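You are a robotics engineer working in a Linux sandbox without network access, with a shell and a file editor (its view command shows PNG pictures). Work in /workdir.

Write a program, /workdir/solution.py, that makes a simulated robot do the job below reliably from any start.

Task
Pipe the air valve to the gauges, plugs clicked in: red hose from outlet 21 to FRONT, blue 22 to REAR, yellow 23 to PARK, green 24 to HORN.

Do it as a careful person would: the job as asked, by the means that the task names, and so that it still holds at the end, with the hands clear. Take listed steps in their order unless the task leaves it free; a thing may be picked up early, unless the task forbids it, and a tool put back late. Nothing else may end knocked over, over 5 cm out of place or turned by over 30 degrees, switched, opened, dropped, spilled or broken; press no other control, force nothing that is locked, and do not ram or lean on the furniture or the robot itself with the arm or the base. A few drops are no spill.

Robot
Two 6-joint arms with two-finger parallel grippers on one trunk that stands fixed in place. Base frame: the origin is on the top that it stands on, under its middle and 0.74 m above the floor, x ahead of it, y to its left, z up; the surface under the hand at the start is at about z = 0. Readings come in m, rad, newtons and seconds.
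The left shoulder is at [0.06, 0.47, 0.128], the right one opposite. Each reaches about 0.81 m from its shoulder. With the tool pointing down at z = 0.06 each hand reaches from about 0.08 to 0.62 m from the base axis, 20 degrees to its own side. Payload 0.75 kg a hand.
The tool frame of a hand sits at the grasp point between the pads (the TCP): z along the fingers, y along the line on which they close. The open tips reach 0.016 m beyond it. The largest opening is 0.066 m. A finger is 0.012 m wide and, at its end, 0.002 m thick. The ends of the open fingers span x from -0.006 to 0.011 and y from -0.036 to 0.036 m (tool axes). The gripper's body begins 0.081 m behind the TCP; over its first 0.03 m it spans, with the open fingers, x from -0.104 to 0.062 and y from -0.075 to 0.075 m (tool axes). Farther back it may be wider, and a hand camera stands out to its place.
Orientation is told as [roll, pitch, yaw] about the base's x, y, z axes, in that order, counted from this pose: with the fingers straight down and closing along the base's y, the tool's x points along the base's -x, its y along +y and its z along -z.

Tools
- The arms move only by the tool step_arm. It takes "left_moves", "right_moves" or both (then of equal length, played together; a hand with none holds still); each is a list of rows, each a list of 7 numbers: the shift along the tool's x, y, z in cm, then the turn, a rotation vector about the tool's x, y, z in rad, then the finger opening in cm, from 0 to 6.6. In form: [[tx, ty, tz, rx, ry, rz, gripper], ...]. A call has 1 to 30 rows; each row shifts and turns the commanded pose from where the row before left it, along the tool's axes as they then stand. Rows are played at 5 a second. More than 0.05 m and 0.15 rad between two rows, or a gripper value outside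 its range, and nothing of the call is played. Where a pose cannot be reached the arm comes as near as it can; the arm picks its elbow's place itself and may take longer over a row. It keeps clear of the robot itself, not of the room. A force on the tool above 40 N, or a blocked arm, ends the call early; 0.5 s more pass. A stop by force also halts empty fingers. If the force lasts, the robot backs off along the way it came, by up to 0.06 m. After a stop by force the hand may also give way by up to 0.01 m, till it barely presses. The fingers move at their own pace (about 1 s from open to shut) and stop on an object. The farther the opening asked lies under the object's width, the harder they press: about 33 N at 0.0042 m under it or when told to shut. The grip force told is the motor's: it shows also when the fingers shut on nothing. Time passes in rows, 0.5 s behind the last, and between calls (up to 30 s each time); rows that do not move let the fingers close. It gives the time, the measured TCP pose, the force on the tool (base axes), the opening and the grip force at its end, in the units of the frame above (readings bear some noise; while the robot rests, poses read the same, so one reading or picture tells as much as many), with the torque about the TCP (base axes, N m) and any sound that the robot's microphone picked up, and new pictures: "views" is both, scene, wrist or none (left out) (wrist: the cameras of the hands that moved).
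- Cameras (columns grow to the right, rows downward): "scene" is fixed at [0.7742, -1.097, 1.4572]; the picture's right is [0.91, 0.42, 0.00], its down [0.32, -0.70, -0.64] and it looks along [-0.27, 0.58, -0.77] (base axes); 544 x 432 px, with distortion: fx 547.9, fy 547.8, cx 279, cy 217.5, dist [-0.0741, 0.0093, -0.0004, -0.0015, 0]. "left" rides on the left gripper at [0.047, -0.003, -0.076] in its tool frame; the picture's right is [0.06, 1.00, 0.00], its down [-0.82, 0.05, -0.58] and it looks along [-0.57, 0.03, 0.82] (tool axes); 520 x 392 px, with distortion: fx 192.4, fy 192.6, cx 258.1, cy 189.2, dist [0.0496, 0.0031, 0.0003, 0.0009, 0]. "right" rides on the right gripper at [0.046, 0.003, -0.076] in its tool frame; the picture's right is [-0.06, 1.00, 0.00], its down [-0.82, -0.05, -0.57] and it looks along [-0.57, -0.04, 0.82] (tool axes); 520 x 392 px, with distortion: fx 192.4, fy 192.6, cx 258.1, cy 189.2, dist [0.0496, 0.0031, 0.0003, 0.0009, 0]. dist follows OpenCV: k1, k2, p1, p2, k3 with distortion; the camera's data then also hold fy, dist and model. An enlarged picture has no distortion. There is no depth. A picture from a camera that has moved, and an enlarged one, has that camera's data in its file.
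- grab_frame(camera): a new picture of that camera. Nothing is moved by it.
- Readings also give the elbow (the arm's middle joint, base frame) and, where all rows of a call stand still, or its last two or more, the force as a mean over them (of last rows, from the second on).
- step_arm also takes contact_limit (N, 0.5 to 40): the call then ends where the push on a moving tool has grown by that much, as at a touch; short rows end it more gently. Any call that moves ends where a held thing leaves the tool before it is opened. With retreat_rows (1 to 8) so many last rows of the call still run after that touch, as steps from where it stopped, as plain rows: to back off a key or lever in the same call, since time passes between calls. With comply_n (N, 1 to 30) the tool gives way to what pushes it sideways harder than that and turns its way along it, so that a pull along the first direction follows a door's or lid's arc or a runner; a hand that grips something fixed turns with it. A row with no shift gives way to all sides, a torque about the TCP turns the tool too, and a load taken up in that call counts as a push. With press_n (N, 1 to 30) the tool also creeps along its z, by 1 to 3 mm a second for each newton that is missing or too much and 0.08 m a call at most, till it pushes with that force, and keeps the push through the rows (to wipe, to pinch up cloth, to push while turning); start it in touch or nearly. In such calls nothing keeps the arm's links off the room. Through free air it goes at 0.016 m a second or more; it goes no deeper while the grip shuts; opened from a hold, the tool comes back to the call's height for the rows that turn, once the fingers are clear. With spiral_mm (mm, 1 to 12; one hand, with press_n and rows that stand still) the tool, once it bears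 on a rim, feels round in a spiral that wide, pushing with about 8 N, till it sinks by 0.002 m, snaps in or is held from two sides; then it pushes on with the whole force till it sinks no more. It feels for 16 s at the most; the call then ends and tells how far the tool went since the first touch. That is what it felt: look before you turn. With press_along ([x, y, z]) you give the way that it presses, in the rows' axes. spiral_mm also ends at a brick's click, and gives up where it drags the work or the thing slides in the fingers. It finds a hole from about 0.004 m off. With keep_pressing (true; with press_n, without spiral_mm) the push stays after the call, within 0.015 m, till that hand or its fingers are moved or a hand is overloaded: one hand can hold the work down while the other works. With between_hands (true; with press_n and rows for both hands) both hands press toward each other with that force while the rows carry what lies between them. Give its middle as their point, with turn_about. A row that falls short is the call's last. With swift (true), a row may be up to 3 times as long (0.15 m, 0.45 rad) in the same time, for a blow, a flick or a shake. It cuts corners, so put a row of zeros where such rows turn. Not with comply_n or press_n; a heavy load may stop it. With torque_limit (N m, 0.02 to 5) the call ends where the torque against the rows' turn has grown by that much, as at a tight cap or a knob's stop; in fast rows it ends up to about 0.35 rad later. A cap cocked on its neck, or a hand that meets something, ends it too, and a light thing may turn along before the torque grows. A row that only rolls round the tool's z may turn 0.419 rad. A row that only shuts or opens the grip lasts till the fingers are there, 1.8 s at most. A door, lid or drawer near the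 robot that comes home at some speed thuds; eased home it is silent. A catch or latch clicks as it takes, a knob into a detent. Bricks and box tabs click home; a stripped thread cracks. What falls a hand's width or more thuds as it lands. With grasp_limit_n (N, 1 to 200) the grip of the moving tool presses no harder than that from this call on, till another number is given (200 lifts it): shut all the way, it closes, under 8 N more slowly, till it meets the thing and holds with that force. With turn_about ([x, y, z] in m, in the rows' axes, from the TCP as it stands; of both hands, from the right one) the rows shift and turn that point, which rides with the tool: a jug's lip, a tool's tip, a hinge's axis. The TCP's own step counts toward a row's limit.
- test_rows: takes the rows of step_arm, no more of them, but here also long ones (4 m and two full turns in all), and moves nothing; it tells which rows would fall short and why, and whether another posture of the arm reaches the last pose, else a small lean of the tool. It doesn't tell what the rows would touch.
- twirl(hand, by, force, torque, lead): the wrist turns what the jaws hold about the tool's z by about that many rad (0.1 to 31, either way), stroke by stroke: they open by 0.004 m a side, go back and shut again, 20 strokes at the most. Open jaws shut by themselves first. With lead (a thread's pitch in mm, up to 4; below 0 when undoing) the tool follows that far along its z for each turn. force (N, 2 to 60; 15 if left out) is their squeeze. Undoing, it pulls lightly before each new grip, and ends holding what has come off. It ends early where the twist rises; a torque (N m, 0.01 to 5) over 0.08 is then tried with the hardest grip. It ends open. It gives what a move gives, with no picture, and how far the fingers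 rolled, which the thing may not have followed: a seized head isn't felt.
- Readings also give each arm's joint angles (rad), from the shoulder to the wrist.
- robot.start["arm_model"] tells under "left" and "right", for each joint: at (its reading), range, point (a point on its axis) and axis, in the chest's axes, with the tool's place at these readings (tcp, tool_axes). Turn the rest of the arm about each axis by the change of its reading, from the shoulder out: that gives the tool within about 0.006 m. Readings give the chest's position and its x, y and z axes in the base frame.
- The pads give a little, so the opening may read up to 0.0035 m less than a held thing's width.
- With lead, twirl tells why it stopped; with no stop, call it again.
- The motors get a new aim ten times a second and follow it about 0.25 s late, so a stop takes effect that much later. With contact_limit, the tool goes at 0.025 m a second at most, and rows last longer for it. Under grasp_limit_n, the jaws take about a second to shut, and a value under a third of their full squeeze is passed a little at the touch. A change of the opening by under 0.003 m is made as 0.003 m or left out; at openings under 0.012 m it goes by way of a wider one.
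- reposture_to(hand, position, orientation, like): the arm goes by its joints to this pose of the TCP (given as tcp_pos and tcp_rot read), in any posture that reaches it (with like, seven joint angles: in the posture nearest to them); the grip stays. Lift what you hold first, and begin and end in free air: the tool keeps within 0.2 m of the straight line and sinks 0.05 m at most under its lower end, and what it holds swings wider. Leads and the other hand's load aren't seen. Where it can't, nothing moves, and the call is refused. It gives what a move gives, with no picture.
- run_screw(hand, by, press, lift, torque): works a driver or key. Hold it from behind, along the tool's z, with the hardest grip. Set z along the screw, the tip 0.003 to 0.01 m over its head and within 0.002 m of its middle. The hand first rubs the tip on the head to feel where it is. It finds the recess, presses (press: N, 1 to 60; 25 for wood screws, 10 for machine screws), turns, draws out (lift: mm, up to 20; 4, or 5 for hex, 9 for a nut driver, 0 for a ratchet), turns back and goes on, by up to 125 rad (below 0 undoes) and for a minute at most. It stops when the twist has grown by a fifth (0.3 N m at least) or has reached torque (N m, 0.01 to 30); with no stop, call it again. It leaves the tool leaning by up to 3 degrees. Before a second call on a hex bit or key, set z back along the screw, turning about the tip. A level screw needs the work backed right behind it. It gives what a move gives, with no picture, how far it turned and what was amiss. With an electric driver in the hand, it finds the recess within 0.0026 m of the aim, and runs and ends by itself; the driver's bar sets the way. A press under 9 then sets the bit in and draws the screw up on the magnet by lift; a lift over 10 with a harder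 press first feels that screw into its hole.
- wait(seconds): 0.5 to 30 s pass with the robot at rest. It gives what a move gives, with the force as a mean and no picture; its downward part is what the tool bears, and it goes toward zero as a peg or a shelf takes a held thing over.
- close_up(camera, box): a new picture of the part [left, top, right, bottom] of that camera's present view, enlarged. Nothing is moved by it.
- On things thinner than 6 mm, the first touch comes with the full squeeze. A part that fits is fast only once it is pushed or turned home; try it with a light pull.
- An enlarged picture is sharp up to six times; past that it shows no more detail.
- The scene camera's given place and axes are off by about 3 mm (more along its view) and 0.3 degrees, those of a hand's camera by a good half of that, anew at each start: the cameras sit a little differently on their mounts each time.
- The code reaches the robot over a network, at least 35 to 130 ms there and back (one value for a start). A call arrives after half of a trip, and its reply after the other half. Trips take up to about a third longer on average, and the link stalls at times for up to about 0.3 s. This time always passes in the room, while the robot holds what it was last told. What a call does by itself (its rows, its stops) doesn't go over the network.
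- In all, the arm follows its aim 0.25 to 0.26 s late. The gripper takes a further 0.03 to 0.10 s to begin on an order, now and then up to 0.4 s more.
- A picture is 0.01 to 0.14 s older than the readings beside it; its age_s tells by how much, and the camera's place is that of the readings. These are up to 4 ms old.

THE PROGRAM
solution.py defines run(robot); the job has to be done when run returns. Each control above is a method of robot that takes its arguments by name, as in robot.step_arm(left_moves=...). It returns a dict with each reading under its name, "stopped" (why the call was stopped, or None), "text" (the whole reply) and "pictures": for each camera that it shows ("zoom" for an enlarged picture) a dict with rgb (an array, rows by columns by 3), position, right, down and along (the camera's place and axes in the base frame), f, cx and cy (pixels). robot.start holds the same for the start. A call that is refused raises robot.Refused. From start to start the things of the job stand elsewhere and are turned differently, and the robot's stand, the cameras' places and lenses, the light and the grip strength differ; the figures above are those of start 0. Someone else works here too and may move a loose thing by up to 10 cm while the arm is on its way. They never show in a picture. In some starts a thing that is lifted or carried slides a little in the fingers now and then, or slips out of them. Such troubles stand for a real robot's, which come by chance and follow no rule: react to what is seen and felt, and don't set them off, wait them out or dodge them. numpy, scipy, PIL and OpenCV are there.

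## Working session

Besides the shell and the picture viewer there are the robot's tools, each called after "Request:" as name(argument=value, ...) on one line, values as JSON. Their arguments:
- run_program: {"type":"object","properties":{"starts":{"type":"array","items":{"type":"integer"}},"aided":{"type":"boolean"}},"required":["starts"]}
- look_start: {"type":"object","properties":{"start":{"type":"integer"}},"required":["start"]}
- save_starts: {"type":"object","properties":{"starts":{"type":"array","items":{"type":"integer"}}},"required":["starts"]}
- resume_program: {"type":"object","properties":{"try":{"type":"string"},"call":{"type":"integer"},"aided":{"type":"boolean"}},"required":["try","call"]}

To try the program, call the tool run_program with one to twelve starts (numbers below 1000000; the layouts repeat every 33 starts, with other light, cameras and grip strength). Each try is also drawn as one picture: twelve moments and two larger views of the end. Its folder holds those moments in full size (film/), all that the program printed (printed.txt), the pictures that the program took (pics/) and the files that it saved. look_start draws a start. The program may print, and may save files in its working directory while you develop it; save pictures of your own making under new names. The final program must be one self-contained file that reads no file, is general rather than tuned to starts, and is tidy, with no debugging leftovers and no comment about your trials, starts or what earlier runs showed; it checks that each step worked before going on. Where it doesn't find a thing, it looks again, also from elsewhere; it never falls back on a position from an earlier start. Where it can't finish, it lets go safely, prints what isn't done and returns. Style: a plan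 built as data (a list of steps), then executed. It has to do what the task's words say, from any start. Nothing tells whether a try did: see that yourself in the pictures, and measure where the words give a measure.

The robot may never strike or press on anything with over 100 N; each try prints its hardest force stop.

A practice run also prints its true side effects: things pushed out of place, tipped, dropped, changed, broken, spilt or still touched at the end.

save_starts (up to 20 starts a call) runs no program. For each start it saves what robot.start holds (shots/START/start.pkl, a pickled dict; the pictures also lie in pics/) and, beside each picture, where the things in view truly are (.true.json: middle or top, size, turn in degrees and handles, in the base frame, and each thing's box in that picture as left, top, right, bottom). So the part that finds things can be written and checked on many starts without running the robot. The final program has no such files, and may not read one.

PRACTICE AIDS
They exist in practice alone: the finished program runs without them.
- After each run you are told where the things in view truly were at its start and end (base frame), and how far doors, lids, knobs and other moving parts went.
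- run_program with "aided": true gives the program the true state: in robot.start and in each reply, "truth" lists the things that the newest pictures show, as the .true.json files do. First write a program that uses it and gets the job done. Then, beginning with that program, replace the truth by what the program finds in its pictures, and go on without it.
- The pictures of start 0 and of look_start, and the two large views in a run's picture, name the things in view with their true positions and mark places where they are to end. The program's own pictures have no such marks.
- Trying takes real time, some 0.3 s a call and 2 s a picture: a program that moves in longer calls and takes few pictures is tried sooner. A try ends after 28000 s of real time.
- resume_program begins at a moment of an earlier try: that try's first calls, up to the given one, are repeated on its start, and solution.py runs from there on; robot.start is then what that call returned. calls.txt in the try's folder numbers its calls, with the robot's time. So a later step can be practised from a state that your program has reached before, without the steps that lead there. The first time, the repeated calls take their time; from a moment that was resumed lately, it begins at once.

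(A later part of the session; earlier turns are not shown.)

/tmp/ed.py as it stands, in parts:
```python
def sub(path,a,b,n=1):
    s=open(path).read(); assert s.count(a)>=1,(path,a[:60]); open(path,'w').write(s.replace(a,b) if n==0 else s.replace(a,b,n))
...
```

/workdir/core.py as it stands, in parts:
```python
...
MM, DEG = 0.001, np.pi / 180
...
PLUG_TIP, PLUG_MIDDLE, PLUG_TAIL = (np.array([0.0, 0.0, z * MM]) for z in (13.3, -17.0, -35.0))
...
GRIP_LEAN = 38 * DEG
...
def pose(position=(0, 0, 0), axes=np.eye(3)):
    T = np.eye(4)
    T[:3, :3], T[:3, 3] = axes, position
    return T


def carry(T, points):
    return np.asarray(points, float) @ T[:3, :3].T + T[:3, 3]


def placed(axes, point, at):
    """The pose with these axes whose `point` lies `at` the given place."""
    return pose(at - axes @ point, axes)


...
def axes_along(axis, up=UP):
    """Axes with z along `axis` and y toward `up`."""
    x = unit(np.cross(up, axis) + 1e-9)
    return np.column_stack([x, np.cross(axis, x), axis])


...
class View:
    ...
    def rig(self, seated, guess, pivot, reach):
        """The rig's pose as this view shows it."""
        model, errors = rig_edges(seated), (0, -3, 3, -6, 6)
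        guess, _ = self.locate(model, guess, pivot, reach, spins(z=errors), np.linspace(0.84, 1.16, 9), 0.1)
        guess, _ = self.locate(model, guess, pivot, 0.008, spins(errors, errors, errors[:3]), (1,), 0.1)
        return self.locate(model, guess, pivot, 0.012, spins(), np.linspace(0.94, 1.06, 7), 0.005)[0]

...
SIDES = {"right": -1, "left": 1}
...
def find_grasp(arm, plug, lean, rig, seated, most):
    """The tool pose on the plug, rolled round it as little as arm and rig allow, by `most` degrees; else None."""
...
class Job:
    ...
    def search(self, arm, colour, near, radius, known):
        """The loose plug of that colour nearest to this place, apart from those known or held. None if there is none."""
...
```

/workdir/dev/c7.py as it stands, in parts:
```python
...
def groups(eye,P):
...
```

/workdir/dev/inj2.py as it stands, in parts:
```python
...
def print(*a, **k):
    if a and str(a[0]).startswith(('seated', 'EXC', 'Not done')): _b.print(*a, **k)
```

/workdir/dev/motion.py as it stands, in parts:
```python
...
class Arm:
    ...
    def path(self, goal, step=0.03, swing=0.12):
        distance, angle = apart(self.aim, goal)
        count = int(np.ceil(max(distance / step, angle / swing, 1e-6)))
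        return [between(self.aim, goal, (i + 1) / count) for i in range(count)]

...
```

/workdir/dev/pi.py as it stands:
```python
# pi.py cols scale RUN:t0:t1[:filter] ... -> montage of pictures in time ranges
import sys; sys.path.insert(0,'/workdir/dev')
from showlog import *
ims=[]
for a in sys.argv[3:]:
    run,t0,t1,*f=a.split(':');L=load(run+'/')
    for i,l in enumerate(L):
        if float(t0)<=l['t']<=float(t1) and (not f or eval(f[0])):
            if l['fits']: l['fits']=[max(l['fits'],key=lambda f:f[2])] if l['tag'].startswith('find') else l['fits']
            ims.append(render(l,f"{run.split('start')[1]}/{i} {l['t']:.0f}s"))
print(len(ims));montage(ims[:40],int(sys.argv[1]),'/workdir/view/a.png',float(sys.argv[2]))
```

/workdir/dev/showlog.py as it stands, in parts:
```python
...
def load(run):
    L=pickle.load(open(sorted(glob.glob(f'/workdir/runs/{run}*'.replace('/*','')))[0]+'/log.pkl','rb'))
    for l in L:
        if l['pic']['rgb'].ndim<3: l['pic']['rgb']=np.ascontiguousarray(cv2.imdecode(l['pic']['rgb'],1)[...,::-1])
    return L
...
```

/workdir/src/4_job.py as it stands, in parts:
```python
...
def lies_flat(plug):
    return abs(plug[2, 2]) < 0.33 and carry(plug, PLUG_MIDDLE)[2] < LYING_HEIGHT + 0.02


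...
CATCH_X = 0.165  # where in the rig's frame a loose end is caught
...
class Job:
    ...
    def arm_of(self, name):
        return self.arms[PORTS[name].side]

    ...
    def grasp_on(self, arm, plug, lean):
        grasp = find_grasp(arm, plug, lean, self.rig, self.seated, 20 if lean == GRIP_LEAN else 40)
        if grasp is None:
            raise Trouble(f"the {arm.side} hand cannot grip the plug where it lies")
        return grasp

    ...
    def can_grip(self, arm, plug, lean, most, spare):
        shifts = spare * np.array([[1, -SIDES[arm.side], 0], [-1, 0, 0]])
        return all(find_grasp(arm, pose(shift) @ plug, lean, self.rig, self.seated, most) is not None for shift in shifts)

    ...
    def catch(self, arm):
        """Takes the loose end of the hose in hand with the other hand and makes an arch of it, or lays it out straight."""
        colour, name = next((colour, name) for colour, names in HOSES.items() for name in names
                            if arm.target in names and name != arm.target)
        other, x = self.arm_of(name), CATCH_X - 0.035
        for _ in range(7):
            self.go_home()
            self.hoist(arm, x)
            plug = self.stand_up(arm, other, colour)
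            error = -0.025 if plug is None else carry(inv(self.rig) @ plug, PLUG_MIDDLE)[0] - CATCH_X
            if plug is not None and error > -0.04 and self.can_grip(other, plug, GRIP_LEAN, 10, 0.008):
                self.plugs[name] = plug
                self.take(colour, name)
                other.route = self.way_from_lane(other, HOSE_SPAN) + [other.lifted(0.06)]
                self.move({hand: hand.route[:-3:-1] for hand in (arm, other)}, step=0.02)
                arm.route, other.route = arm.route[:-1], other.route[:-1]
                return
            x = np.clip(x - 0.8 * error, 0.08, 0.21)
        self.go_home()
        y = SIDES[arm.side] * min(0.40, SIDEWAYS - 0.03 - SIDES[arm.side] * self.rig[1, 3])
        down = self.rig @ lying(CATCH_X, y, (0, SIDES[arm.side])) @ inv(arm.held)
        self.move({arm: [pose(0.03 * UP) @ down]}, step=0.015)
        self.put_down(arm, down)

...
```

```bash
cd /workdir && cat src/2_vision.py
```

```text
# ---------------------------------------------------------------- edge models: rows of a point and its direction

def line(a, b, step=1.0 * MM, trim=0.6 * MM):
    length = np.linalg.norm(b - a)
    along = np.linspace(trim, length - trim, max(2, int(length / step)))[:, None]
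    return np.hstack([a + along * (b - a) / length, np.tile((b - a) / length, (len(along), 1))])


def circle(radius, z, angles):
    c, s, o = np.cos(angles), np.sin(angles), np.zeros(len(angles))
    return np.column_stack([radius * c, radius * s, o + z, -s, c, o])


def hexagon(radius, z, phase=0.0):
    return circle(radius, z, phase + np.arange(6) * np.pi / 3)[:, :3]


def facing(corners, eye):
    middle = (corners + np.roll(corners, -1, 0)) / 2
    return np.sum(unit(middle * [1, 1, 0]) * unit(eye - middle), axis=1)


def flanks(radius, z0, z1, eye):
    view, half = bearing(eye), np.arccos(min(1.0, radius / np.hypot(*eye[:2])))
    sides = circle(radius, 0, np.array([view - half, view + half]))[:, :3]
    return [line(side + z0 * UP, side + z1 * UP, trim=0.3 * MM) for side in sides]


def plug_edges(eye):
    rims = [hexagon(r * MM, z * MM) for r, z in ((8.66, 0), (8.66, -6.3), (8.3, -7.1), (8.3, -26.3), (7.5, -27))]
    seen = facing(rims[0], eye) > 0.12
    edges = [circle(2.9 * MM, PLUG_TIP[2], bearing(eye) + np.linspace(-0.9, 0.9, 8))]
    for i in range(6):
        if seen[i] or seen[i - 1]:
            edges += [line(rims[k][i], rims[k + 1][i], 1.5 * MM) for k in (0, 2)]
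        if seen[i]:
            edges += [line(rim[i], rim[(i + 1) % 6], 1.3 * MM) for rim in rims]
    for radius, z0, z1 in ((3.82, 2.5, 5.5), (3.82, 8.2, 11.5), (4.8, -34.0, -29.0)):
        edges += flanks(radius * MM, z0 * MM, z1 * MM, eye)
    return np.vstack(edges)


def port_edges(eye, empty=True):
    top, rim, foot = (hexagon(r * MM, z * MM, np.pi / 6) for r, z in ((10.65, 0), (11.45, -0.8), (11.45, -6)))
    side, rise = facing(rim, eye), unit(eye)[2]
    around = np.linspace(0, 2 * np.pi, 24, endpoint=False)
    edges = [circle(radius * MM, 0, around) for radius in (5.1, 4.2) if empty]
    for i in range(6):
        outline = foot if side[i] > 0 else rim if side[i] + 0.87 * rise > 0 else top
        if empty or side[i] > 0:
            edges.append(line(outline[i], outline[(i + 1) % 6], 1.5 * MM, 1.0 * MM))
        if (side[i] > 0) != (side[i - 1] > 0) and rise < 0.8:
            edges.append(line(rim[i], foot[i]))
    return np.vstack(edges + [np.zeros((0, 6))])


def rig_edges(seated):
    top = np.c_[MANIFOLD, np.full(4, -6 * MM)]
    outline = [line(top[i - 1], top[i], 4 * MM, 3 * MM) for i in range(4)]
    return lambda eye: np.vstack(
        outline + [port_edges(eye - mouth(name), name not in seated) + [*mouth(name), 0, 0, 0] for name in PORTS])


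# ---------------------------------------------------------------- pictures

ROLLS = (0, -15, 15, 30)


def doubled(normal):
    """Directions at twice their angle, so that opposite ones are alike."""
    return np.c_[normal ** 2 @ [1, -1], 2 * normal.prod(1)]


class View:
    """An enlarged, undistorted picture. Poses that go in and come out are in the base frame."""

    def __init__(self, picture, camera):
        self.rgb = cv2.GaussianBlur(picture["rgb"].astype(np.float32), (0, 0), 0.8)
        self.f, self.centre = picture["f"], np.array([picture["cx"], picture["cy"]])
        self.size = np.array(self.rgb.shape[1::-1])
        self.camera = camera
        r, g, b = cv2.split(self.rgb)
        grey = (r + g + b) / 3
        self.gain = 1 / (cv2.GaussianBlur(grey, (0, 0), 12) + 25)
        self.layers = cv2.merge([grey, r - g, (r + g) / 2 - b])

    def project(self, points):
        return points[..., :2] / np.maximum(points[..., 2:], 1e-3) * self.f + self.centre

    def pixels(self, points):
        return self.project(carry(inv(self.camera), points))

    def inside(self, uv):
        return np.all((uv >= 2) & (uv < self.size - 3), axis=-1)

    @staticmethod
    def sample(image, uv):
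        return cv2.remap(image, np.clip(uv, -9, 9999).astype(np.float32), None, cv2.INTER_LINEAR,
                         borderMode=cv2.BORDER_REPLICATE)

    def mask(self, colour):
        r, g, b = cv2.split(np.log(self.rgb + 12))
        red, blue = r - g, b - g
        masks = {"red": (red > 0.24) & (red + blue > 0.17), "green": (red < -0.25) & (blue < -0.05),
                 "blue": (blue > 0.1) & (blue - red > 0.36), "yellow": (blue + 1.5 * red < -0.4) & (red > -0.2)}
        return (masks[colour] & (self.rgb.max(2) > 30)).astype(np.uint8)

    def outline(self, model, T):
        """The model's edge points in view (camera frame), their pixels and the edges' normals in the picture."""
        T = inv(self.camera) @ T
        edges = model(inv(T)[:3, 3])
        points = carry(T, edges[:, :3])
        uv = self.project(points)
        along = self.project(points + 1e-4 * edges[:, 3:] @ T[:3, :3].T) - uv
        keep = self.inside(uv) & (points[:, 2] > 0.02)
        return points[keep], uv[keep], unit(along[keep] + 1e-9) @ [[0, 1], [-1, 0]], len(edges)

    def edge_offsets(self, uv, normal, reach):
        """How far along each normal the nearest clear edge lies, and how clear it is."""
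        steps = np.arange(-reach - 1.5, reach + 1.6, 0.5)
        across = uv[:, None] + steps[:, None] * normal[:, None]
        along = (normal @ [[0, 1], [-1, 0]])[:, None]
        profile = sum(self.sample(self.layers, across + k * along) for k in (-1.5, 0, 1.5)) / 3
        slope = np.linalg.norm(profile[:, 2:] - profile[:, :-2], axis=2) * self.sample(self.gain, uv[:, None])
        left, mid, right, steps = slope[:, :-2], slope[:, 1:-1], slope[:, 2:], steps[2:-2]
        merit = np.where((mid >= left) & (mid > right), np.sqrt(mid) * np.exp(-(steps / (reach + 1)) ** 2), 0)
        at = np.arange(len(uv)), merit.argmax(1)
        bend = np.maximum(2 * mid[at] - left[at] - right[at], 1e-6)
        offset = steps[at[1]] + 0.25 * np.clip((right[at] - left[at]) / bend, -1, 1)
        return offset, np.where(merit[at] > 0, np.clip(mid[at] / 0.04 - 0.25, 0, 1), 0)

    def refine(self, model, T, pivot, axes, slack):
        """Pulls the model onto the picture's edges, within about `slack` of these axes. Gives pose and match."""
        to_camera = inv(self.camera)
        prior = np.r_[np.full(3, 1 / 0.02), np.full(3, 1 / slack)] ** 2
        for reach in (6, 5, 4, 3, 2, 2, 1.5, 1.5):
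            points, uv, normal, _ = self.outline(model, T)
            if len(uv) < 20:
                return T, 0.0
            offset, strength = self.edge_offsets(uv, normal, reach)
            push = np.c_[normal, -np.sum(normal * points[:, :2], 1) / points[:, 2]] * self.f / points[:, 2:]
            lever = points - carry(to_camera @ T, pivot)
            J = np.hstack([push @ to_camera[:3, :3], np.cross(lever, push) @ to_camera[:3, :3]])
            drift, step = np.r_[0, 0, 0, turn_of(T[:3, :3] @ axes.T)], np.zeros(6)
            for scale in (reach, reach / 2, reach / 3):
                weight = strength / (1 + ((offset - J @ step) / scale) ** 2) ** 2 / 4
                step = np.linalg.solve(J.T @ (J * weight[:, None]) + np.diag(prior),
                                       J.T @ (weight * offset) - prior * drift)
            T = placed(turn(step[3:]) @ T[:3, :3], pivot, carry(T, pivot) + step[:3])
        return T, self.match(model, T)

    def hits(self, uv, normal):
        offset, strength = self.edge_offsets(uv, normal, 2)
        return strength * np.exp(-(offset / 1.2) ** 2)

    def match(self, model, T):
        """The share of the model's edges that the picture shows."""
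        _, uv, normal, total = self.outline(model, T)
        return self.hits(uv, normal).sum() / total if len(uv) >= 20 else 0.0

    def evidence(self, model, T):
        """How much more of the model the picture shows than clutter would, by length in the picture."""
        points, uv, normal, _ = self.outline(model, T)
        if len(uv) < 20:
            return 0.0
        weight = (self.sample(self.gain, uv[None])[0] > 0) * 0.12 / np.linalg.norm(points, axis=1)
        return weight @ (self.hits(uv, normal) - 0.4)

    @cached_property
    def directions(self):
        gx, gy = (cv2.Sobel(self.layers, cv2.CV_32F, *d, scale=1 / 8) * self.gain[..., None] for d in ((1, 0), (0, 1)))
        xx, yy, xy = (gx * gx).sum(2), (gy * gy).sum(2), (gx * gy).sum(2)
        return cv2.GaussianBlur(cv2.merge([xx - yy, 2 * xy]) / (xx + yy + 0.03 ** 2)[..., None], (0, 0), 1.5)

    def swivel(self, model, T, pivot):
        """The best few fits of the model, turned every way by up to 12 degrees about its pivot."""
        points, _, normal, _ = self.outline(model, T)
        if len(points) < 20:
            return []
        centre, turns = carry(inv(self.camera) @ T, pivot), turn(spins(*[range(-12, 13, 2)] * 3))
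        field = self.sample(cv2.GaussianBlur(self.directions, (0, 0), 1.5),
                            self.project((points - centre) @ turns.transpose(0, 2, 1) + centre))
        scores = np.sum(field * doubled(normal) / points[:, 2:], axis=(1, 2))
        starts = [self.camera @ placed(turns[i], centre, centre) @ inv(self.camera) @ T for i in np.argsort(-scores)[:3]]
        return [self.refine(model, start, pivot, start[:3, :3], 0.1)[0] for start in starts]

    def locate(self, model, guess, pivot, reach, turns, depths, slack, colour=None):
        """The best fit within `reach` (m, across the view) of the guess, tried at several turns and distances.

        With a colour, the pivot has to lie on it.
        """
        eye, centre = self.camera[:3, 3], carry(guess, pivot)
        ray = carry(inv(self.camera), centre)
        span = int(np.clip(reach * self.f / max(ray[2], 0.02), 2, 200))
        field = cv2.copyMakeBorder(self.directions, *[span] * 4, cv2.BORDER_CONSTANT, value=0)
        allowed = 1 if colour is None else cv2.getRectSubPix(self.mask(colour), [2 * span + 1] * 2, self.project(ray))
        starts = []
        for T in (placed(guess[:3, :3] @ turn(t), pivot, eye + d * (centre - eye)) for t in turns for d in depths):
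            _, uv, normal, total = self.outline(model, T)
            if len(uv) < 20:
                continue
            xy = np.rint(uv).astype(int)
            low, high = xy.min(0), xy.max(0) + 1
            template = np.zeros((*(high - low)[::-1], 2), np.float32)
            np.add.at(template, tuple((xy - low).T[::-1]), doubled(normal))
            window = field[low[1]:high[1] + 2 * span, low[0]:high[0] + 2 * span]
            _, score, _, at = cv2.minMaxLoc(allowed * cv2.matchTemplate(window, template, cv2.TM_CCORR))
            shift = np.array([at[0] - span, at[1] - span, 0]) * ray[2] / self.f
            swing = turn(self.camera[:3, :3] @ np.cross(unit(ray), unit(ray + shift)))
            starts.append((score / total, placed(swing, eye, eye) @ T, T[:3, :3]))
        starts.sort(key=lambda start: -start[0])
        fits = [self.refine(model, T, pivot, axes, slack) for _, T, axes in starts[:6]]
        return max(fits, key=lambda fit: fit[1], default=(guess, 0.0))

    def manifold(self):
        """How well the blue top of the manifold shows, and the rough pose of the rig that follows from it."""
        step, low = 2 * MM, np.array([-0.05, -0.6])
        x, y = np.meshgrid(*(start + step * np.arange(n) for start, n in zip(low, (350, 600))), indexing="ij")
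        uv = self.pixels(np.dstack([x, y, np.full_like(x, RIG_HEIGHT - 0.012)]))
        blue = (self.sample(self.mask("blue"), uv) * self.inside(uv)).astype(np.float32)
        middle, grid = MANIFOLD.mean(0), np.moveaxis(np.mgrid[-75:76, -75:76], 0, 2) * step
        best = (0.0, None)
        for yaw in np.arange(-45, 46, 2) * DEG:
            beyond = np.max(np.abs(grid @ about_z(yaw)[:2, :2]) - (MANIFOLD[2] - middle), axis=2)
            template = np.where(beyond < 0, 1.0, np.where(beyond < 0.015, -0.5, 0.0)) / np.sum(beyond < 0)
            _, score, _, at = cv2.minMaxLoc(cv2.filter2D(blue, -1, template, borderType=cv2.BORDER_CONSTANT))
            if score > best[0]:
                best = score, placed(about_z(yaw), np.r_[middle, 0], np.r_[low + step * np.array(at[::-1]), RIG_HEIGHT])
        return best

    def lumps(self, colour, height):
        """Places where that colour is as thick as a plug's body at about this height, or somewhat above it."""
        mask = cv2.morphologyEx(self.mask(colour), cv2.MORPH_CLOSE, np.ones((3, 3), np.uint8))
        thickness = cv2.distanceTransform(mask, cv2.DIST_L2, cv2.DIST_MASK_PRECISE)
        places = []
        for _ in range(40):
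            _, radius, _, at = cv2.minMaxLoc(thickness)
            if radius < 2.5:
                break
            cv2.circle(thickness, at, int(2.5 * radius), 0, -1)
            ray = np.r_[(np.array(at) - self.centre) / self.f, 1]
            place = carry(self.camera, ray * self.f * PLUG_RADIUS / radius)
            eye = self.camera[:3, 3]
            share = (height - eye[2]) / (place[2] - eye[2])
            if 0.5 < share < 2.0:
                places.append(eye + (place - eye) * (share if share < 1.15 else 1))
        return places

    def is_plug(self, plug, match, colour):
        """Whether the fit is of a whole plug, seen from its side, with a body of that colour and a steel nose."""
        across = np.cross(unit(plug[:3, 3] - self.camera[:3, 3]), plug[:3, 2])
        facets = [pose(aside * MM * unit(across)) @ plug for aside in (-6, 0, 6)]  # glare may bleach one of them
        return (match > 0.45 and np.linalg.norm(across) > 0.53
                and self.inside(self.pixels(carry(plug, [PLUG_TIP / 2, PLUG_TAIL]))).all()
                and any(self.shows(facet, colour, -24, -10) > 0.6 for facet in facets)
                and all(self.shows(plug, other, -24, -10) < 0.2 for other in HOSES if other != colour)
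                and self.shows(plug, colour, 7, 13) < 0.5)

    def plug_near(self, place, colour):
        """The plug of that colour at about this place, however it is turned; None if there is none."""
        ray = unit(place - self.camera[:3, 3])
        seeds = [axes_along(ray) @ about_z(heading * DEG) @ about_y((90 + dip) * DEG) @ about_z((roll - 90) * DEG)
                 for heading, dip, roll in product(range(0, 360, 10), (0, -30, 30), (-20, 0, 20))]
        rough, _ = self.locate(plug_edges, pose(place - PLUG_MIDDLE), PLUG_MIDDLE, 0.010,
                               [turn_of(seed) for seed in seeds], (1, 0.88, 1.12), 0.3, colour)
        best, merit = None, 0.56
        for flip in (0, np.pi):
            plug, match = self.locate(plug_edges, rough @ placed(about_y(flip), PLUG_MIDDLE, PLUG_MIDDLE), PLUG_MIDDLE,
                                      0.008, spins((0, -12, 12), z=ROLLS), (0.92, 1, 1.08), 0.2, colour)
            hose = self.shows(plug, colour, -44, -37) - self.shows(plug, colour, 10, 17)  # it leaves at the tail
            if (self.is_plug(plug, match, colour) and np.linalg.norm(carry(plug, PLUG_MIDDLE) - place) < 0.07
                    and hose >= 0 and match + 0.06 * hose > merit):
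                best, merit = plug, match + 0.06 * hose
        return best

    def blank_out(self, plug):
        """Leaves the plug's own edges out of later fits."""
        for radius, ends in ((9.5 * MM, (0.5 * MM, -0.04)), (5 * MM, (0, PLUG_TIP[2]))):
            corners = np.vstack([circle(radius, z, np.arange(12) * np.pi / 6)[:, :3] for z in ends])
            cv2.fillConvexPoly(self.gain, cv2.convexHull(np.int32(self.pixels(carry(plug, corners)))), 0)

    def rig(self, seated, guess, pivot, reach):
        """The rig's pose as this view shows it."""
        model, errors = rig_edges(seated), (0, -3, 3, -6, 6)
        guess, _ = self.locate(model, guess, pivot, reach, spins(z=errors), np.linspace(0.84, 1.16, 9), 0.1)
        guess, _ = self.locate(model, guess, pivot, 0.008, spins(errors, errors, errors[:3]), (1,), 0.1)
        return self.locate(model, guess, pivot, 0.012, spins(), np.linspace(0.94, 1.06, 7), 0.005)[0]

    def open_ports(self, guess):
        """The places of the few things around this pose that look most like an open port."""
        across = axes_along(unit(guess[:3, 3] - self.camera[:3, 3]))
        fits = [self.locate(port_edges, pose(across @ [x, y, 0]) @ guess, np.zeros(3), 0.015, spins(),
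                            np.geomspace(0.7, 1.4, 9), 0.1) for x, y in product((-0.03, 0, 0.03), repeat=2)]
        places = []
        for port, match in sorted(fits, key=lambda fit: -fit[1]):
            if match > 0.45 and all(np.linalg.norm(self.pixels(port[:3, 3]) - self.pixels(other)) > 10 for other in places):
                places.append(port[:3, 3])
        return places[:4]

    def rig_close_by(self, seated, guess, name):
        """The rig's pose in a low view of that port, and the evidence for it. Each port seen is tried under each name."""
        model = rig_edges(seated)
        fits = [self.rig(seated, guess, mouth(name), 0.035)]
        for place, other in product(self.open_ports(guess @ pose(mouth(name))), PORTS):
            if other not in seated and np.linalg.norm(carry(guess, mouth(other)) - place) < 0.055:
                fits += self.swivel(model, placed(guess[:3, :3], mouth(other), place), mouth(other))
        return max(((rig, self.evidence(model, rig)) for rig in fits), key=lambda fit: fit[1])

    def port(self, guess, reach):
        """The pose of one open port, turned as guessed, and its match."""
        port, match = self.locate(port_edges, guess, np.zeros(3), reach, spins(), 1 + reach * np.linspace(-9, 9, 9), 0.005)
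        in_reach = apart(port, guess)[0] < 2 * reach + 0.008 and self.inside(self.pixels(port[:3, 3]))
        return port, match if in_reach else 0.0

    def shows(self, plug, colour, start, end):
        """The share of a stretch of the plug's axis, given in mm, that has this colour."""
        stretch = np.outer(np.linspace(start, end, 9) * MM, UP)
        return self.sample(self.mask(colour), self.pixels(carry(plug, stretch))[None]).mean()


def camera_pose(picture):
    axes = np.array([picture["right"], picture["down"], picture["along"]]).T
    return pose(picture["position"], Rotation.from_matrix(axes).as_matrix())
```

```bash
cd /workdir && ls && ls runs 2>/dev/null | tail -20; cat dev/inj2.py; cat dev/bench.py; cat dev/tr.sh; cat dev/st.sh
```

```text
build.sh
core.py
dev
pics
runs
shots
solution.py
src
start0
view
049_start335
049_start337
049_start338
049_start340
049_start343
049_start344
049_start349
049_start354
049_start357
050_start337
051_start337
052_start337
053_start337
054_start337
055_start102
055_start332
055_start337
055_start338
055_start340
055_start349

# ---- drop bench (dev only): two forced drops per hose during bring
_INJ = dict(n=Counter(), armed=None)
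_PER, _CAP = 2, 1700
def _truth(job, tag):
    R = job.robot; keep = _S['step']; _S['step'] = tag
    sc = R.start['pictures']['scene']; c = carry(inv(camera_pose(sc)), job.rig[:3, 3] + [0.15, 0.0, 0.20]); c = c[:2] / c[2] * sc['f'] + [sc['cx'], sc['cy']]
    x, y = np.clip(c - [140, 111], 0, [544 - 280, 432 - 222]); R.close_up(camera='scene', box=[int(x), int(y), int(x) + 280, int(y) + 222])
    _S['step'] = keep
_pick, _play = Job.pick_up, Job.play
def _pick2(job, colour, names):
    _S['colour'] = colour
    if 'rng' not in _INJ: _INJ['rng'] = np.random.default_rng(int(abs(job.robot.start['left_tcp_pos'][0]) * 1e5))
    _pick(job, colour, names)
    if _INJ['n'][colour] < _PER and len(names) == 2:
        r = _INJ['rng']; _INJ['armed'] = (r.choice(['left', 'right']), r.uniform(0.1, 1))
def _play2(job, paths):
    now = _INJ['armed']; N = len(next(iter(paths.values())))
    if now and len(job.holding()) == 2 and len(paths) == 2 and all(len(a.route) == 14 for a in paths):
        _INJ['armed'] = None; _INJ['n'][_S['colour']] += 1; n = max(1, int(now[1] * N)); arm = job.arms[now[0]]
        _play(job, {a: p[:n] for a, p in paths.items()})
        _p('INJECT', _S['colour'], arm.side, n, N); held, arm.held = arm.held, None
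        job.set_fingers(arm, 3.0); job.play({arm: [arm.aim] * 3}); arm.held = held; job.set_fingers(arm, 0)
    _play(job, paths)
def _seen(r, job, arm, colour, lookout, known):
    if not job.holding(): return
    P = [t for t in _S.get('truth') or [] if t['name'] == colour + ' hose plug' and t['centre'][2] < 0.25]
    h = job.holding()[0].at[:3, 3]; s = SIDES[arm.side]
    seen = None if r is None else f"({carry(inv(job.rig) @ r, PLUG_MIDDLE)[0]*1000:.0f},{carry(r, PLUG_MIDDLE)[1]*s*1000:.0f}|{np.degrees(np.arctan2(r[1, 2]*s, -r[2, 2])):.0f},{np.degrees(np.arcsin(r[0, 2])):.0f})"
    _p('HUNG', arm.side[0], f'hand {(h[0]-job.rig[0,3])*1000:.0f},{h[1]*s*1000:.0f},{h[2]*1000:.0f}', seen, [(round(t['centre'][2] * 1000), t.get('tilt')) for t in P])
_wrap(Job, 'spot', _seen)
_wrap(Job, 'stand_up', lambda r, job, *a: _truth(job, 'hung'))
_wrap(Job, 'close_in', lambda r, job, *a: job.holding() and job.holding()[0].at[2, 3] > 0.3 and _truth(job, 'near'))
Job.pick_up, Job.play = _pick2, _play2
MISHAPS = 30
def _cap(job, *a, **k):
    if _S["t"] > _CAP: raise RuntimeError('time cap')
_wrap(Job, 'move', before=_cap)
import builtins as _b
def print(*a, **k):
    if a and str(a[0]).startswith(('seated', 'EXC', 'Not done')): _b.print(*a, **k)
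import sys, glob, re
for d in sorted(glob.glob('/workdir/runs/'+sys.argv[1])):
    out=[]; prev=''; incatch=False
    for l in open(d+'/trace.txt'):
        w=l.split()
        if len(w)<2: continue
        if w[1]=='INJECT': out.append(f'\n {w[0]} DROP {w[2][0]} {w[3][0]}')
        elif w[1]=='HUNG':
            m=re.search(r'hand (\S+) (\S+)',l); h=m[1].split(','); key=h[0][:-1] 
            out.append(('>' if prev=='HUNG' else f'x{h[0]}:')+(m[2].strip('()') if m[2]!='None' else '?'))
        elif w[1]=='STEP' and w[2]=='catch': incatch=True
        elif w[1]=='STEP' and w[2]=='find': incatch=False; out.append('find')
        elif w[1]=='STEP' and w[2]=='shift': out.append('shift')
        elif w[1]=='STEP' and w[2]=='let_go': out.append('IN')
        elif w[1]=='held' and incatch:
            m=re.search(r'\] (\S+) off \[(.*?)\]',l); o=m[2].split(); out.append(f'GRIP[{float(m[1]):.0f},{float(o[1]):.0f},{float(o[2]):.0f}]'); incatch=False
        elif w[1]=='TROUBLE' and not (prev=='INJECT'): out.append('!'+w[0]+'{'+re.sub(r'the |hand |plug |a move was stopped: stopped in |on |has a ','',' '.join(w[2:]))[:26]+'}')
        if w[1] in('HUNG','INJECT','TROUBLE') or (w[1]=='moved' and 'UNREACH' not in l and False): prev=w[1]
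        elif w[1]=='STEP' or (w[1]=='HOIST'): prev=''
        if w[1]=='HUNG': t=int(w[0])
        if w[1]=='moved' and prev=='HUNG' and int(w[0])-t>14: prev=''
    print(d.split('/')[-1],' '.join(out).replace(' >','>'))
#!/bin/sh
# tr.sh RUN t0 t1 [grep -v pattern]
awk -v a=$2 -v b=$3 '$1+0>=a && $1+0<=b' /workdir/runs/$1*/trace.txt | grep -v "${4:-zzzz}" | cut -c1-190
#!/bin/sh
# st.sh RUN t0 t1 : steps, found plugs, troubles only
awk -v a=$2 -v b=$3 '$1+0>=a && $1+0<=b' /workdir/runs/$1/trace.txt | grep "STEP \(take\|shift\|catch\|bring\)\|found\|TROUBLE\|thud" | sed -E "s/array//g; s/[()]//g; s/([0-9]{2})\.[0-9]?/\1/g; s/ +/ /g; s/(\.[0-9]{2})[0-9]+/\1/g; s/ call [0-9]+//" | cut -c1-150
```

```bash
cd /workdir && grep -n "TROUBLE\|INJECT" runs/055_start338/trace.txt | cut -c1-200 | head -40; cat dev/harness.py | head -120
```

```text
53:59 INJECT red left 17 20
55:64 TROUBLE the plug slipped out of the left hand
84:129 INJECT red left 3 20
86:134 TROUBLE the plug slipped out of the left hand
149:220 TROUBLE the right hand missed the red plug
267:364 TROUBLE the left hand missed the red plug
420:568 INJECT blue right 6 33
422:573 TROUBLE the plug slipped out of the right hand
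443:631 TROUBLE the right hand missed the blue plug
471:698 INJECT blue right 9 32
472:703 TROUBLE the plug slipped out of the right hand
539:848 TROUBLE port 22 is not seen
542:856 TROUBLE a move was stopped: stopped in row 21 (right hand): the force on the tool passed its limit at 40 N (the readings are from after the stop); the commanded pose is now the measured one
545:860 TROUBLE a move was stopped: stopped in row 18 (right hand): the force on the tool passed its limit at 40 N (the readings are from after the stop); the commanded pose is now the measured one
548:864 TROUBLE a move was stopped: stopped in row 17 (right hand): the force on the tool passed its limit at 40 N (the readings are from after the stop); the commanded pose is now the measured one
551:868 TROUBLE a move was stopped: stopped in row 18 (right hand): the force on the tool passed its limit at 40 N (the readings are from after the stop); the commanded pose is now the measured one
554:872 TROUBLE a move was stopped: stopped in row 17 (right hand): the force on the tool passed its limit at 40 N (the readings are from after the stop); the commanded pose is now the measured one
557:876 TROUBLE a move was stopped: stopped in row 17 (right hand): the force on the tool passed its limit at 40 N (the readings are from after the stop); the commanded pose is now the measured one
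676:1069 TROUBLE a blue plug is out of reach
779:1245 TROUBLE a blue plug is out of reach
873:1393 TROUBLE a blue plug is out of reach
970:1539 TROUBLE a blue plug is out of reach
1070:1698 TROUBLE a blue plug is out of reach


# ================= trial harness (not part of the final program)
import pickle as _pk, time as _time, traceback as _tb
np.set_printoptions(precision=1, suppress=True, linewidth=200)
_LOG, _TXT, _S = [], [], dict(t=0, step='', calls=0)
def _p(*a): _TXT.append(f"{_S['t']:.0f} " + ' '.join(map(str, a)))
def _wrap(cls, name, after=None, before=None):
    f = getattr(cls, name)
    def g(*a, **k):
        if before: before(*a, **k)
        r = f(*a, **k)
        if after: after(r, *a, **k)
        return r
    setattr(cls, name, g)
_STATE = {}
_KEYS = ('aim', 'opening', 'mount', 'route', 'held', 'port', 'heading', 'target', 'snapped', 'skew')
def _snap():
    job = _S.get('job')
    if job is not None:
        _STATE[_S['calls']] = dict(arms={a.side: {k: __import__('copy').copy(getattr(a, k)) for k in _KEYS} for a in job.arms.values()}, seated=set(job.seated), plugs=dict(job.plugs), rig=job.rig, lane=job.lane, step=_S['step'], port=_S.get('port'))
def _restore(robot):
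    job = Job(robot); st = _S['resume']; _S['job'] = job
    for side, d in st['arms'].items():
        for k, v in d.items():
            if v is not None or k != 'aim': setattr(job.arms[side], k, v)
    job.seated = set(st['seated']); job.plugs = dict(st['plugs']); job.rig = st['rig']; job.lane = st.get('lane', 0.147); job.clicked = set(job.seated); job.surveyed = True
    return job
class _Robot:
    def __init__(s, r):
        s.r, s.start, s.Refused = r, dict(r.start), r.Refused
        if _S.get('resume'): s.start['pictures'] = _S['resume']['pictures']
    def close_up(s, **k):
        r = s.r.close_up(**k); p = r['pictures']['zoom']; _S['truth'] = r.get('truth')
        _LOG.append(dict(cam=k['camera'], pic=dict(p, rgb=cv2.imencode('.jpg', p['rgb'][..., ::-1], [1, 97])[1]), tag=_S['step'], fits=[], t=_S['t']))
        _S['calls'] += 1
        return r
    def step_arm(s, **k):
        r = s.r.step_arm(**k); _S['t'] = r['time_s']; _S['calls'] += 1; _snap()
        ex = [l for l in r['text'].split('\n') if not l.startswith(('left_', 'right_', 'chest', 'time_s', 'left joints', 'right joints', 'stopped in', 'stops so far'))]
        if ex or (r['stopped'] and 'as was asked' not in r['stopped']): _p('  !! call', _S['calls'], (r['stopped'] or '')[:150], ex)
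        return r
def _loc(r, v, model, guess, pivot, reach, *a, **k):
    T, q = r; kind = 'plug' if model is plug_edges else 'port' if model is port_edges else 'rig'
    if q > 0: _LOG[-1]['fits'].append((kind, T, q, v.outline(model, T)[1], guess, np.array(pivot), reach))
    _p(f'    pic {len(_LOG)-1} {kind} q {q:.2f} d', (carry(T, pivot) - carry(guess, pivot)) * 1000, 'rot', np.degrees(turn_of(T[:3, :3] @ guess[:3, :3].T)))
_wrap(View, 'locate', _loc)
def _true(arm):
    P = [t for t in _S.get('truth') or [] if t['name'].endswith('plug')]
    if not P: return []
    t = min(P, key=lambda t: np.linalg.norm(t['centre'] - carry(arm.at @ arm.held, [0, 0, -0.0107])))
    return ['TRUE z', t['centre'][2], 'tilt', t.get('tilt')]
def _sp(ok, job, arm, name):
    if not ok: return _p('  sight', name, 'FAILED')
    _p(f'  sight {name} tip', arm.tip() * 1000, 'axis', np.degrees((inv(arm.port) @ arm.at @ arm.held)[:2, 2]), 'skew', np.degrees(turn_of(arm.skew[:3, :3])))
_wrap(Job, 'sight_port', _sp)
_wrap(Job, 'sight_rig', _sp)
_wrap(Job, 'sight_held', lambda r, job, arm: _p('  held', arm.held[:3, 3] * 1000, np.degrees(np.arctan2(*arm.held[[0, 2], 2])).round(1), 'off', (inv(arm.held)[:3, 3] - grip_on_plug(GRIP_LEAN)[:3, 3]) * 1000, 'w', arm.width, *_true(arm)))
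_wrap(Job, 'find', lambda r, job, c, names: _p('  found', {n: ((inv(job.rig) @ p)[:3, 3] * 1000, (inv(job.rig) @ p)[:3, 2]) for n, p in job.plugs.items()}))
def _rc(r, v, seated, guess, name):
    T, e = r; _TXT[:] = [l for l in _TXT if f' pic {len(_LOG)-1} ' not in l]; _LOG[-1]['fits'] = [('rig', T, e, v.outline(rig_edges(seated), T)[1], guess, mouth(name), 0.035)]
    _p(f'    pic {len(_LOG)-1} rig evidence {e:.0f} d', (carry(T, mouth(name)) - carry(guess, mouth(name))) * 1000, 'rot', np.degrees(turn_of(T[:3, :3] @ guess[:3, :3].T)))
_wrap(View, 'rig_close_by', _rc)
for _n in ('feel', 'rock'):
    _wrap(Job, _n, lambda r, job, arm, f, *a, _n=_n: _p(f'  {_n} {f}', *a, 'tip', arm.tip() * 1000, 'F', arm.force, 'w', arm.width, 'call', _S['calls']))
_wrap(Job, 'settle', lambda r, job, arm, goal, tol: _p('  settled', (arm.at[:3, 3] - goal[:3, 3]) * 1000, round(np.degrees(apart(arm.at, goal)[1]), 1)))
_wrap(Job, 'take', lambda r, job, c, name, *a: (lambda arm: _p(f'  gripped {arm.side} z', arm.at[2, 3].round(4), 'F', arm.force))(job.arm_of(name)))
_wrap(Job, 'grip_ferrule', lambda r, job, arm: _p('  FERRULE w', arm.width))
def _mv(r, job, routes, *a, **k):
    for arm, route in routes.items():
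        bad = [i for i, T in enumerate(route) if not reaches(arm.side, T)]
        _p(f'    moved {arm.side}', (arm.at[:3, 3] - route[-1][:3, 3]) * 1000, *(['UNREACH', bad, inverse(arm.side, route[bad[0]]).round(2).tolist()] if bad else []))
_wrap(Job, 'move', _mv)
def _step(name):
    def before(job, *a):
        _S['step'] = name + ' ' + ' '.join(getattr(x, 'side', None) or str(x) for x in a); _S['job'] = job; _snap(); _p('STEP', _S['step'], 'call', _S['calls'])
    return before
for _n in ('survey', 'find', 'pick_up', 'shift', 'catch', 'take', 'bring', 'enter', 'click', 'let_go', 'retreat', 'lay_down', 'inspect'):
    if hasattr(Job, _n): _wrap(Job, _n, before=_step(_n))
_ti = Trouble.__init__
def _trouble(self, *a):
    _ti(self, *a); _p("TROUBLE", *a); print(f"{_S['t']:.0f}s [{_S['step']}]", end=" ")
Trouble.__init__ = _trouble
_run = run
def run(robot):
    R = _Robot(robot); t0 = _time.time()
    try: _run(R)
    except Exception as e:
        _p(_tb.format_exc()); print('EXC', repr(e)[:200])
    finally:
        job = _S.get('job')
        if job is not None:
            print('seated', len(job.seated), 'real', round(_time.time() - t0))
            if job.rig is not None:
                sc = R.start['pictures']['scene']; c = carry(inv(camera_pose(sc)), job.rig[:3, 3] + [0.04, 0, 0.06]); c = c[:2] / c[2] * sc['f'] + [sc['cx'], sc['cy']]
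                x, y = np.clip(c - [90, 71], 0, [544 - 180, 432 - 143]); _S['step'] = 'end'
                R.close_up(camera='scene', box=[int(x), int(y), int(x) + 180, int(y) + 143])
        _pk.dump(_LOG, open('log.pkl', 'wb')); _STATE['pictures'] = {c: {k: (np.zeros(v.shape[:2] + (0,), np.uint8) if k == 'rgb' else v) for k, v in p.items()} for c, p in R.start['pictures'].items()}; _pk.dump(_STATE, open('state.pkl', 'wb')); open('trace.txt', 'w').write('\n'.join(_TXT))
```

```bash
cd /workdir && dev/tr.sh 055_start338 790 880 "pic .* plug"; python dev/pi.py 4 0.55 "055_start338:825:850"
```

```text
794     moved left [-1.9 -3.6  3.7]
796     moved right [ 0.9 -1.   6.9]
796 HUNG r hand 144,-57,404 (213,96|5,-2) [(37, 3)]
796 STEP take blue 22 call 382
804     moved right [-15.8  13.6   5. ]
806     moved right [-4.7 -0.5  4. ]
817   settled [-0.2 -0.8 -1.3] 0.1
821   settled [ 1.  -1.1  0.6] 0.2
822   held [19.6  1.1 17.2] 51.7 off [ 0.6 -6.6  0.1] w 0.0136 TRUE z 0.037 tilt 5
822   gripped right z 0.0512 F [-5.3 -2.8  0.9]
827     moved left [-1.  -2.7 14.2]
827     moved right [ 2.8  2.  -0.6]
827 STEP pick_up blue ['22', 'REAR'] call 395
827 STEP bring  call 395
834     moved right [0.2 0.6 5.3]
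834     moved left [-0.1 -3.8  9.1]
834 STEP enter 22 call 397
834   held [16.   1.4 23.1] 41.4 off [ 0.6 -4.8 -1.7] w 0.0133 TRUE z 0.137 tilt 16
836     moved right [ 1.5 -2.  -2.7]
836     pic 141 rig evidence -86 d [19.9 -9.  -8.2] rot [ -8.5   4.1 -15.1]
836   sight 22 FAILED
840     moved right [-0.3 -2.2 -4. ]
840     pic 142 rig evidence -87 d [ 45.2 -13.6  12.4] rot [ 2.9  3.1 -8.7]
840   sight 22 FAILED
844     moved right [5.1 0.3 1.7]
844     pic 143 rig evidence -105 d [ 17.3 -20.4  -1.2] rot [ -9.6   2.9 -15.7]
844   sight 22 FAILED
848     moved right [ 3.5 -3.2 -5.5]
848     pic 144 rig evidence -83 d [ 40.  -26.5  11. ] rot [ -3.3  -1.8 -18.5]
848   sight 22 FAILED
848 TROUBLE port 22 is not seen
848 STEP retreat  call 407
856   !! call 408 stopped in row 21 (right hand): the force on the tool passed its limit at 40 N (the readings are from after the stop); the commanded pose is now the m []
856 TROUBLE a move was stopped: stopped in row 21 (right hand): the force on the tool passed its limit at 40 N (the readings are from after the stop); the commanded pose is now the measured 
856 STEP retreat  call 408
860   !! call 409 stopped in row 18 (right hand): the force on the tool passed its limit at 40 N (the readings are from after the stop); the commanded pose is now the m []
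860 TROUBLE a move was stopped: stopped in row 18 (right hand): the force on the tool passed its limit at 40 N (the readings are from after the stop); the commanded pose is now the measured 
860 STEP retreat  call 409
864   !! call 410 stopped in row 17 (right hand): the force on the tool passed its limit at 40 N (the readings are from after the stop); the commanded pose is now the m []
864 TROUBLE a move was stopped: stopped in row 17 (right hand): the force on the tool passed its limit at 40 N (the readings are from after the stop); the commanded pose is now the measured 
864 STEP retreat  call 410
868   !! call 411 stopped in row 18 (right hand): the force on the tool passed its limit at 40 N (the readings are from after the stop); the commanded pose is now the m []
868 TROUBLE a move was stopped: stopped in row 18 (right hand): the force on the tool passed its limit at 40 N (the readings are from after the stop); the commanded pose is now the measured 
868 STEP retreat  call 411
872   !! call 412 stopped in row 17 (right hand): the force on the tool passed its limit at 40 N (the readings are from after the stop); the commanded pose is now the m []
872 TROUBLE a move was stopped: stopped in row 17 (right hand): the force on the tool passed its limit at 40 N (the readings are from after the stop); the commanded pose is now the measured 
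872 STEP retreat  call 412
876   !! call 413 stopped in row 17 (right hand): the force on the tool passed its limit at 40 N (the readings are from after the stop); the commanded pose is now the m []
876 TROUBLE a move was stopped: stopped in row 17 (right hand): the force on the tool passed its limit at 40 N (the readings are from after the stop); the commanded pose is now the measured 
876 STEP retreat  call 413
6
```

View /workdir/view/a.png

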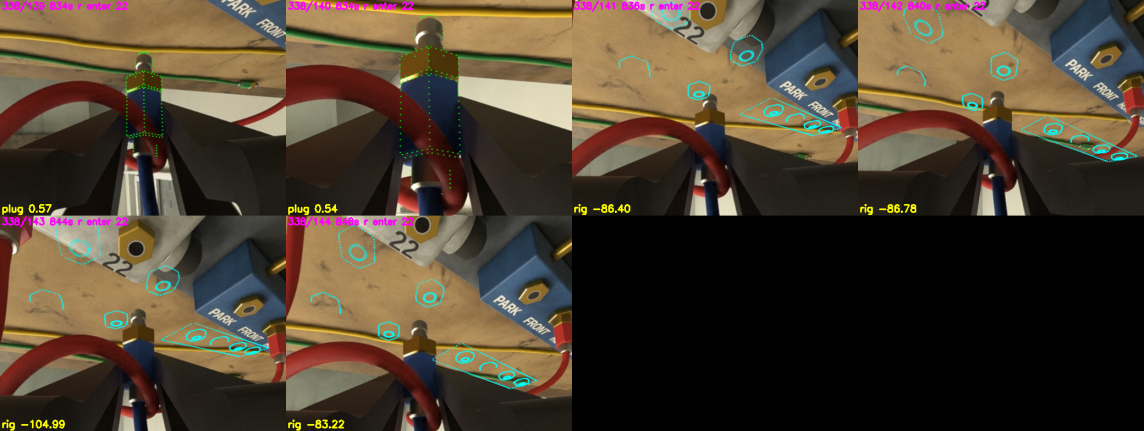

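```bash
cd /workdir && cat > dev/rollchk.py <<'EOF'
import sys, re, glob, pickle
sys.path.insert(0,'/workdir')
from core import *
class A: pass
from collections import defaultdict
tab=defaultdict(lambda: np.zeros(6,int))
for d in sorted(glob.glob('/workdir/runs/055_*')):
    st=pickle.load(open(d+'/state.pkl','rb')); rig=[v['rig'] for k,v in st.items() if k!='pictures' and v['rig'] is not None][0]
    for l in open(d+'/trace.txt'):
        m=re.search(r'HUNG (\w) hand \S+ \((\S+),(\S+)\|(\S+),(\S+)\)',l)
        if not m: continue
        arm=A(); arm.side='left' if m[1]=='l' else 'right'; s=SIDES[arm.side]
        x,y,a,b=map(float,m.groups()[1:])
        ax=np.array([np.sin(b*DEG), s*np.sin(a*DEG)*np.cos(b*DEG), -np.cos(a*DEG)*np.cos(b*DEG)])
        p=carry(rig,[x/1000,0,0]); p[1]=y*s/1000; p[0]=carry(rig,[x/1000,p[1]-rig[1,3],0])[0]; p[2]=0.0195+0.018*(-ax[2])
        plug=placed(axes_along(ax),PLUG_MIDDLE,p)
        tilt=np.degrees(np.arccos(-ax[2]))
        ok=[all(find_grasp(arm,pose(sh)@plug,GRIP_LEAN,rig,{'21','FRONT'},most) is not None for sh in 0.008*np.array([[1,-s,0],[-1,0,0]])) for most in (10,20,30,40,60)]
        tab[int(tilt//10)*10]+=np.array([1]+ok)
        if tilt>25: print(d[-3:],l.split()[0],m[1],x,y,a,b,''.join('X' if o else '.' for o in ok))
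for k in sorted(tab): print(k,tab[k])
EOF
python dev/rollchk.py | awk 'NR%3==0 || /\[/'
```

```text
102 418 l 205.0 -40.0 -38.0 -28.0 ....X
102 1136 l 109.0 17.0 -7.0 -25.0 XXXXX
102 1360 r 164.0 -1.0 35.0 -43.0 .XXXX
102 1419 r 166.0 -1.0 35.0 -44.0 ..XXX
102 1476 r 166.0 16.0 35.0 -45.0 XXXXX
102 1506 r 164.0 0.0 28.0 -42.0 XXXXX
332 193 l 177.0 -11.0 37.0 -27.0 .....
332 338 l 182.0 -61.0 36.0 -30.0 .....
332 363 l 205.0 -42.0 35.0 -26.0 .....
332 420 l 176.0 -11.0 37.0 -26.0 ...XX
332 477 l 169.0 -0.0 36.0 -26.0 .XXXX
332 530 l 167.0 7.0 40.0 -30.0 ..XXX
332 558 l 164.0 2.0 40.0 -28.0 ..XXX
337 1193 l 179.0 -27.0 32.0 -38.0 .....
337 1252 l 173.0 -14.0 35.0 -36.0 .....
337 1308 l 182.0 0.0 41.0 -34.0 .....
337 1338 l 164.0 -23.0 36.0 -35.0 .....
337 1394 l 168.0 -35.0 44.0 -30.0 .....
337 1449 l 168.0 -30.0 45.0 -30.0 .....
337 1504 l 182.0 -23.0 49.0 -28.0 .....
337 1533 l 165.0 -37.0 45.0 -30.0 .....
337 1590 l 165.0 -34.0 44.0 -30.0 .....
340 908 l 238.0 -9.0 -43.0 -30.0 ....X
340 940 l 233.0 -46.0 -39.0 -23.0 ....X
340 1001 l 189.0 -2.0 -35.0 -30.0 ...XX
349 579 l 168.0 -25.0 -19.0 -47.0 .XXXX
349 728 l 210.0 -76.0 -18.0 -47.0 .....
349 785 l 178.0 -22.0 -19.0 -46.0 .XXXX
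349 816 l 174.0 -25.0 -19.0 -46.0 .XXXX
0 [13 13 13 13 13 13]
10 [12 12 12 12 12 12]
20 [3 3 3 3 3 3]
40 [56  4 13 19 26 31]
50 [30  5  6  8  9 12]
```

```bash
cd /workdir/dev && cat ed.py && python - <<'EOF'
from ed import *
sub(J, 'grasp = find_grasp(arm, plug, lean, self.rig, self.seated, 20 if lean == GRIP_LEAN else 40)',
       'grasp = find_grasp(arm, plug, lean, self.rig, self.seated, 20 if lean == GRIP_LEAN and lies_flat(plug) else 50)')
sub(J, 'self.can_grip(other, plug, GRIP_LEAN, 10, 0.008):', 'self.can_grip(other, plug, GRIP_LEAN, 10 if lies_flat(plug) else 40, 0.008):')
sub(J, 'other, x = self.arm_of(name), CATCH_X - 0.035', 'other, x = self.arm_of(name), CATCH_X - 0.02')
EOF
grep -h "stopped in\|blocked" ../runs/04[5-9]*/trace.txt ../runs/05*/trace.txt | grep '!!' | sed -E 's/^[0-9]+ +!! call [0-9]+ //; s/row [0-9]+/row N/' | cut -c1-170 | sort | uniq -c | sort -rn | head; grep -l "a move was stopped" ../runs/04[5-9]*/trace.txt ../runs/05*/trace.txt
```

```text
def sub(path,a,b,n=1):
    s=open(path).read(); assert s.count(a)>=1,(path,a[:60]); open(path,'w').write(s.replace(a,b) if n==0 else s.replace(a,b,n))
def between(path,a,b,new):
    s=open(path).read(); i=s.index(a); j=s.index(b,i); open(path,'w').write(s[:i]+new+s[j:])
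V,A,J,H=('/workdir/src/'+n+'.py' for n in ('2_vision','3_arms','4_job','1_head'))
     10 stopped in row N (left hand): the held thing left the tool; the commanded pose is now the measured one []
      9 stopped in row N (right hand): the held thing left the tool; the commanded pose is now the measured one []
      6 stopped in row N (right hand): the force on the tool passed its limit at 40 N (the readings are from after the stop); the commanded pose is now the m []
      6 stopped in row N (left hand): the held thing left the tool; the commanded pose is now the measured one ['heard: thud']
      4 stopped in row N (left hand): the arm was blocked (upper arm on something outside); the commanded pose is now the measured one ['the left upper arm leant on something, up
      3 stopped in row N (right hand): the held thing left the tool; the commanded pose is now the measured one ['heard: thud']
../runs/048_start201/trace.txt
../runs/049_start330/trace.txt
../runs/049_start332/trace.txt
../runs/049_start335/trace.txt
../runs/049_start337/trace.txt
../runs/049_start340/trace.txt
../runs/055_start338/trace.txt
```

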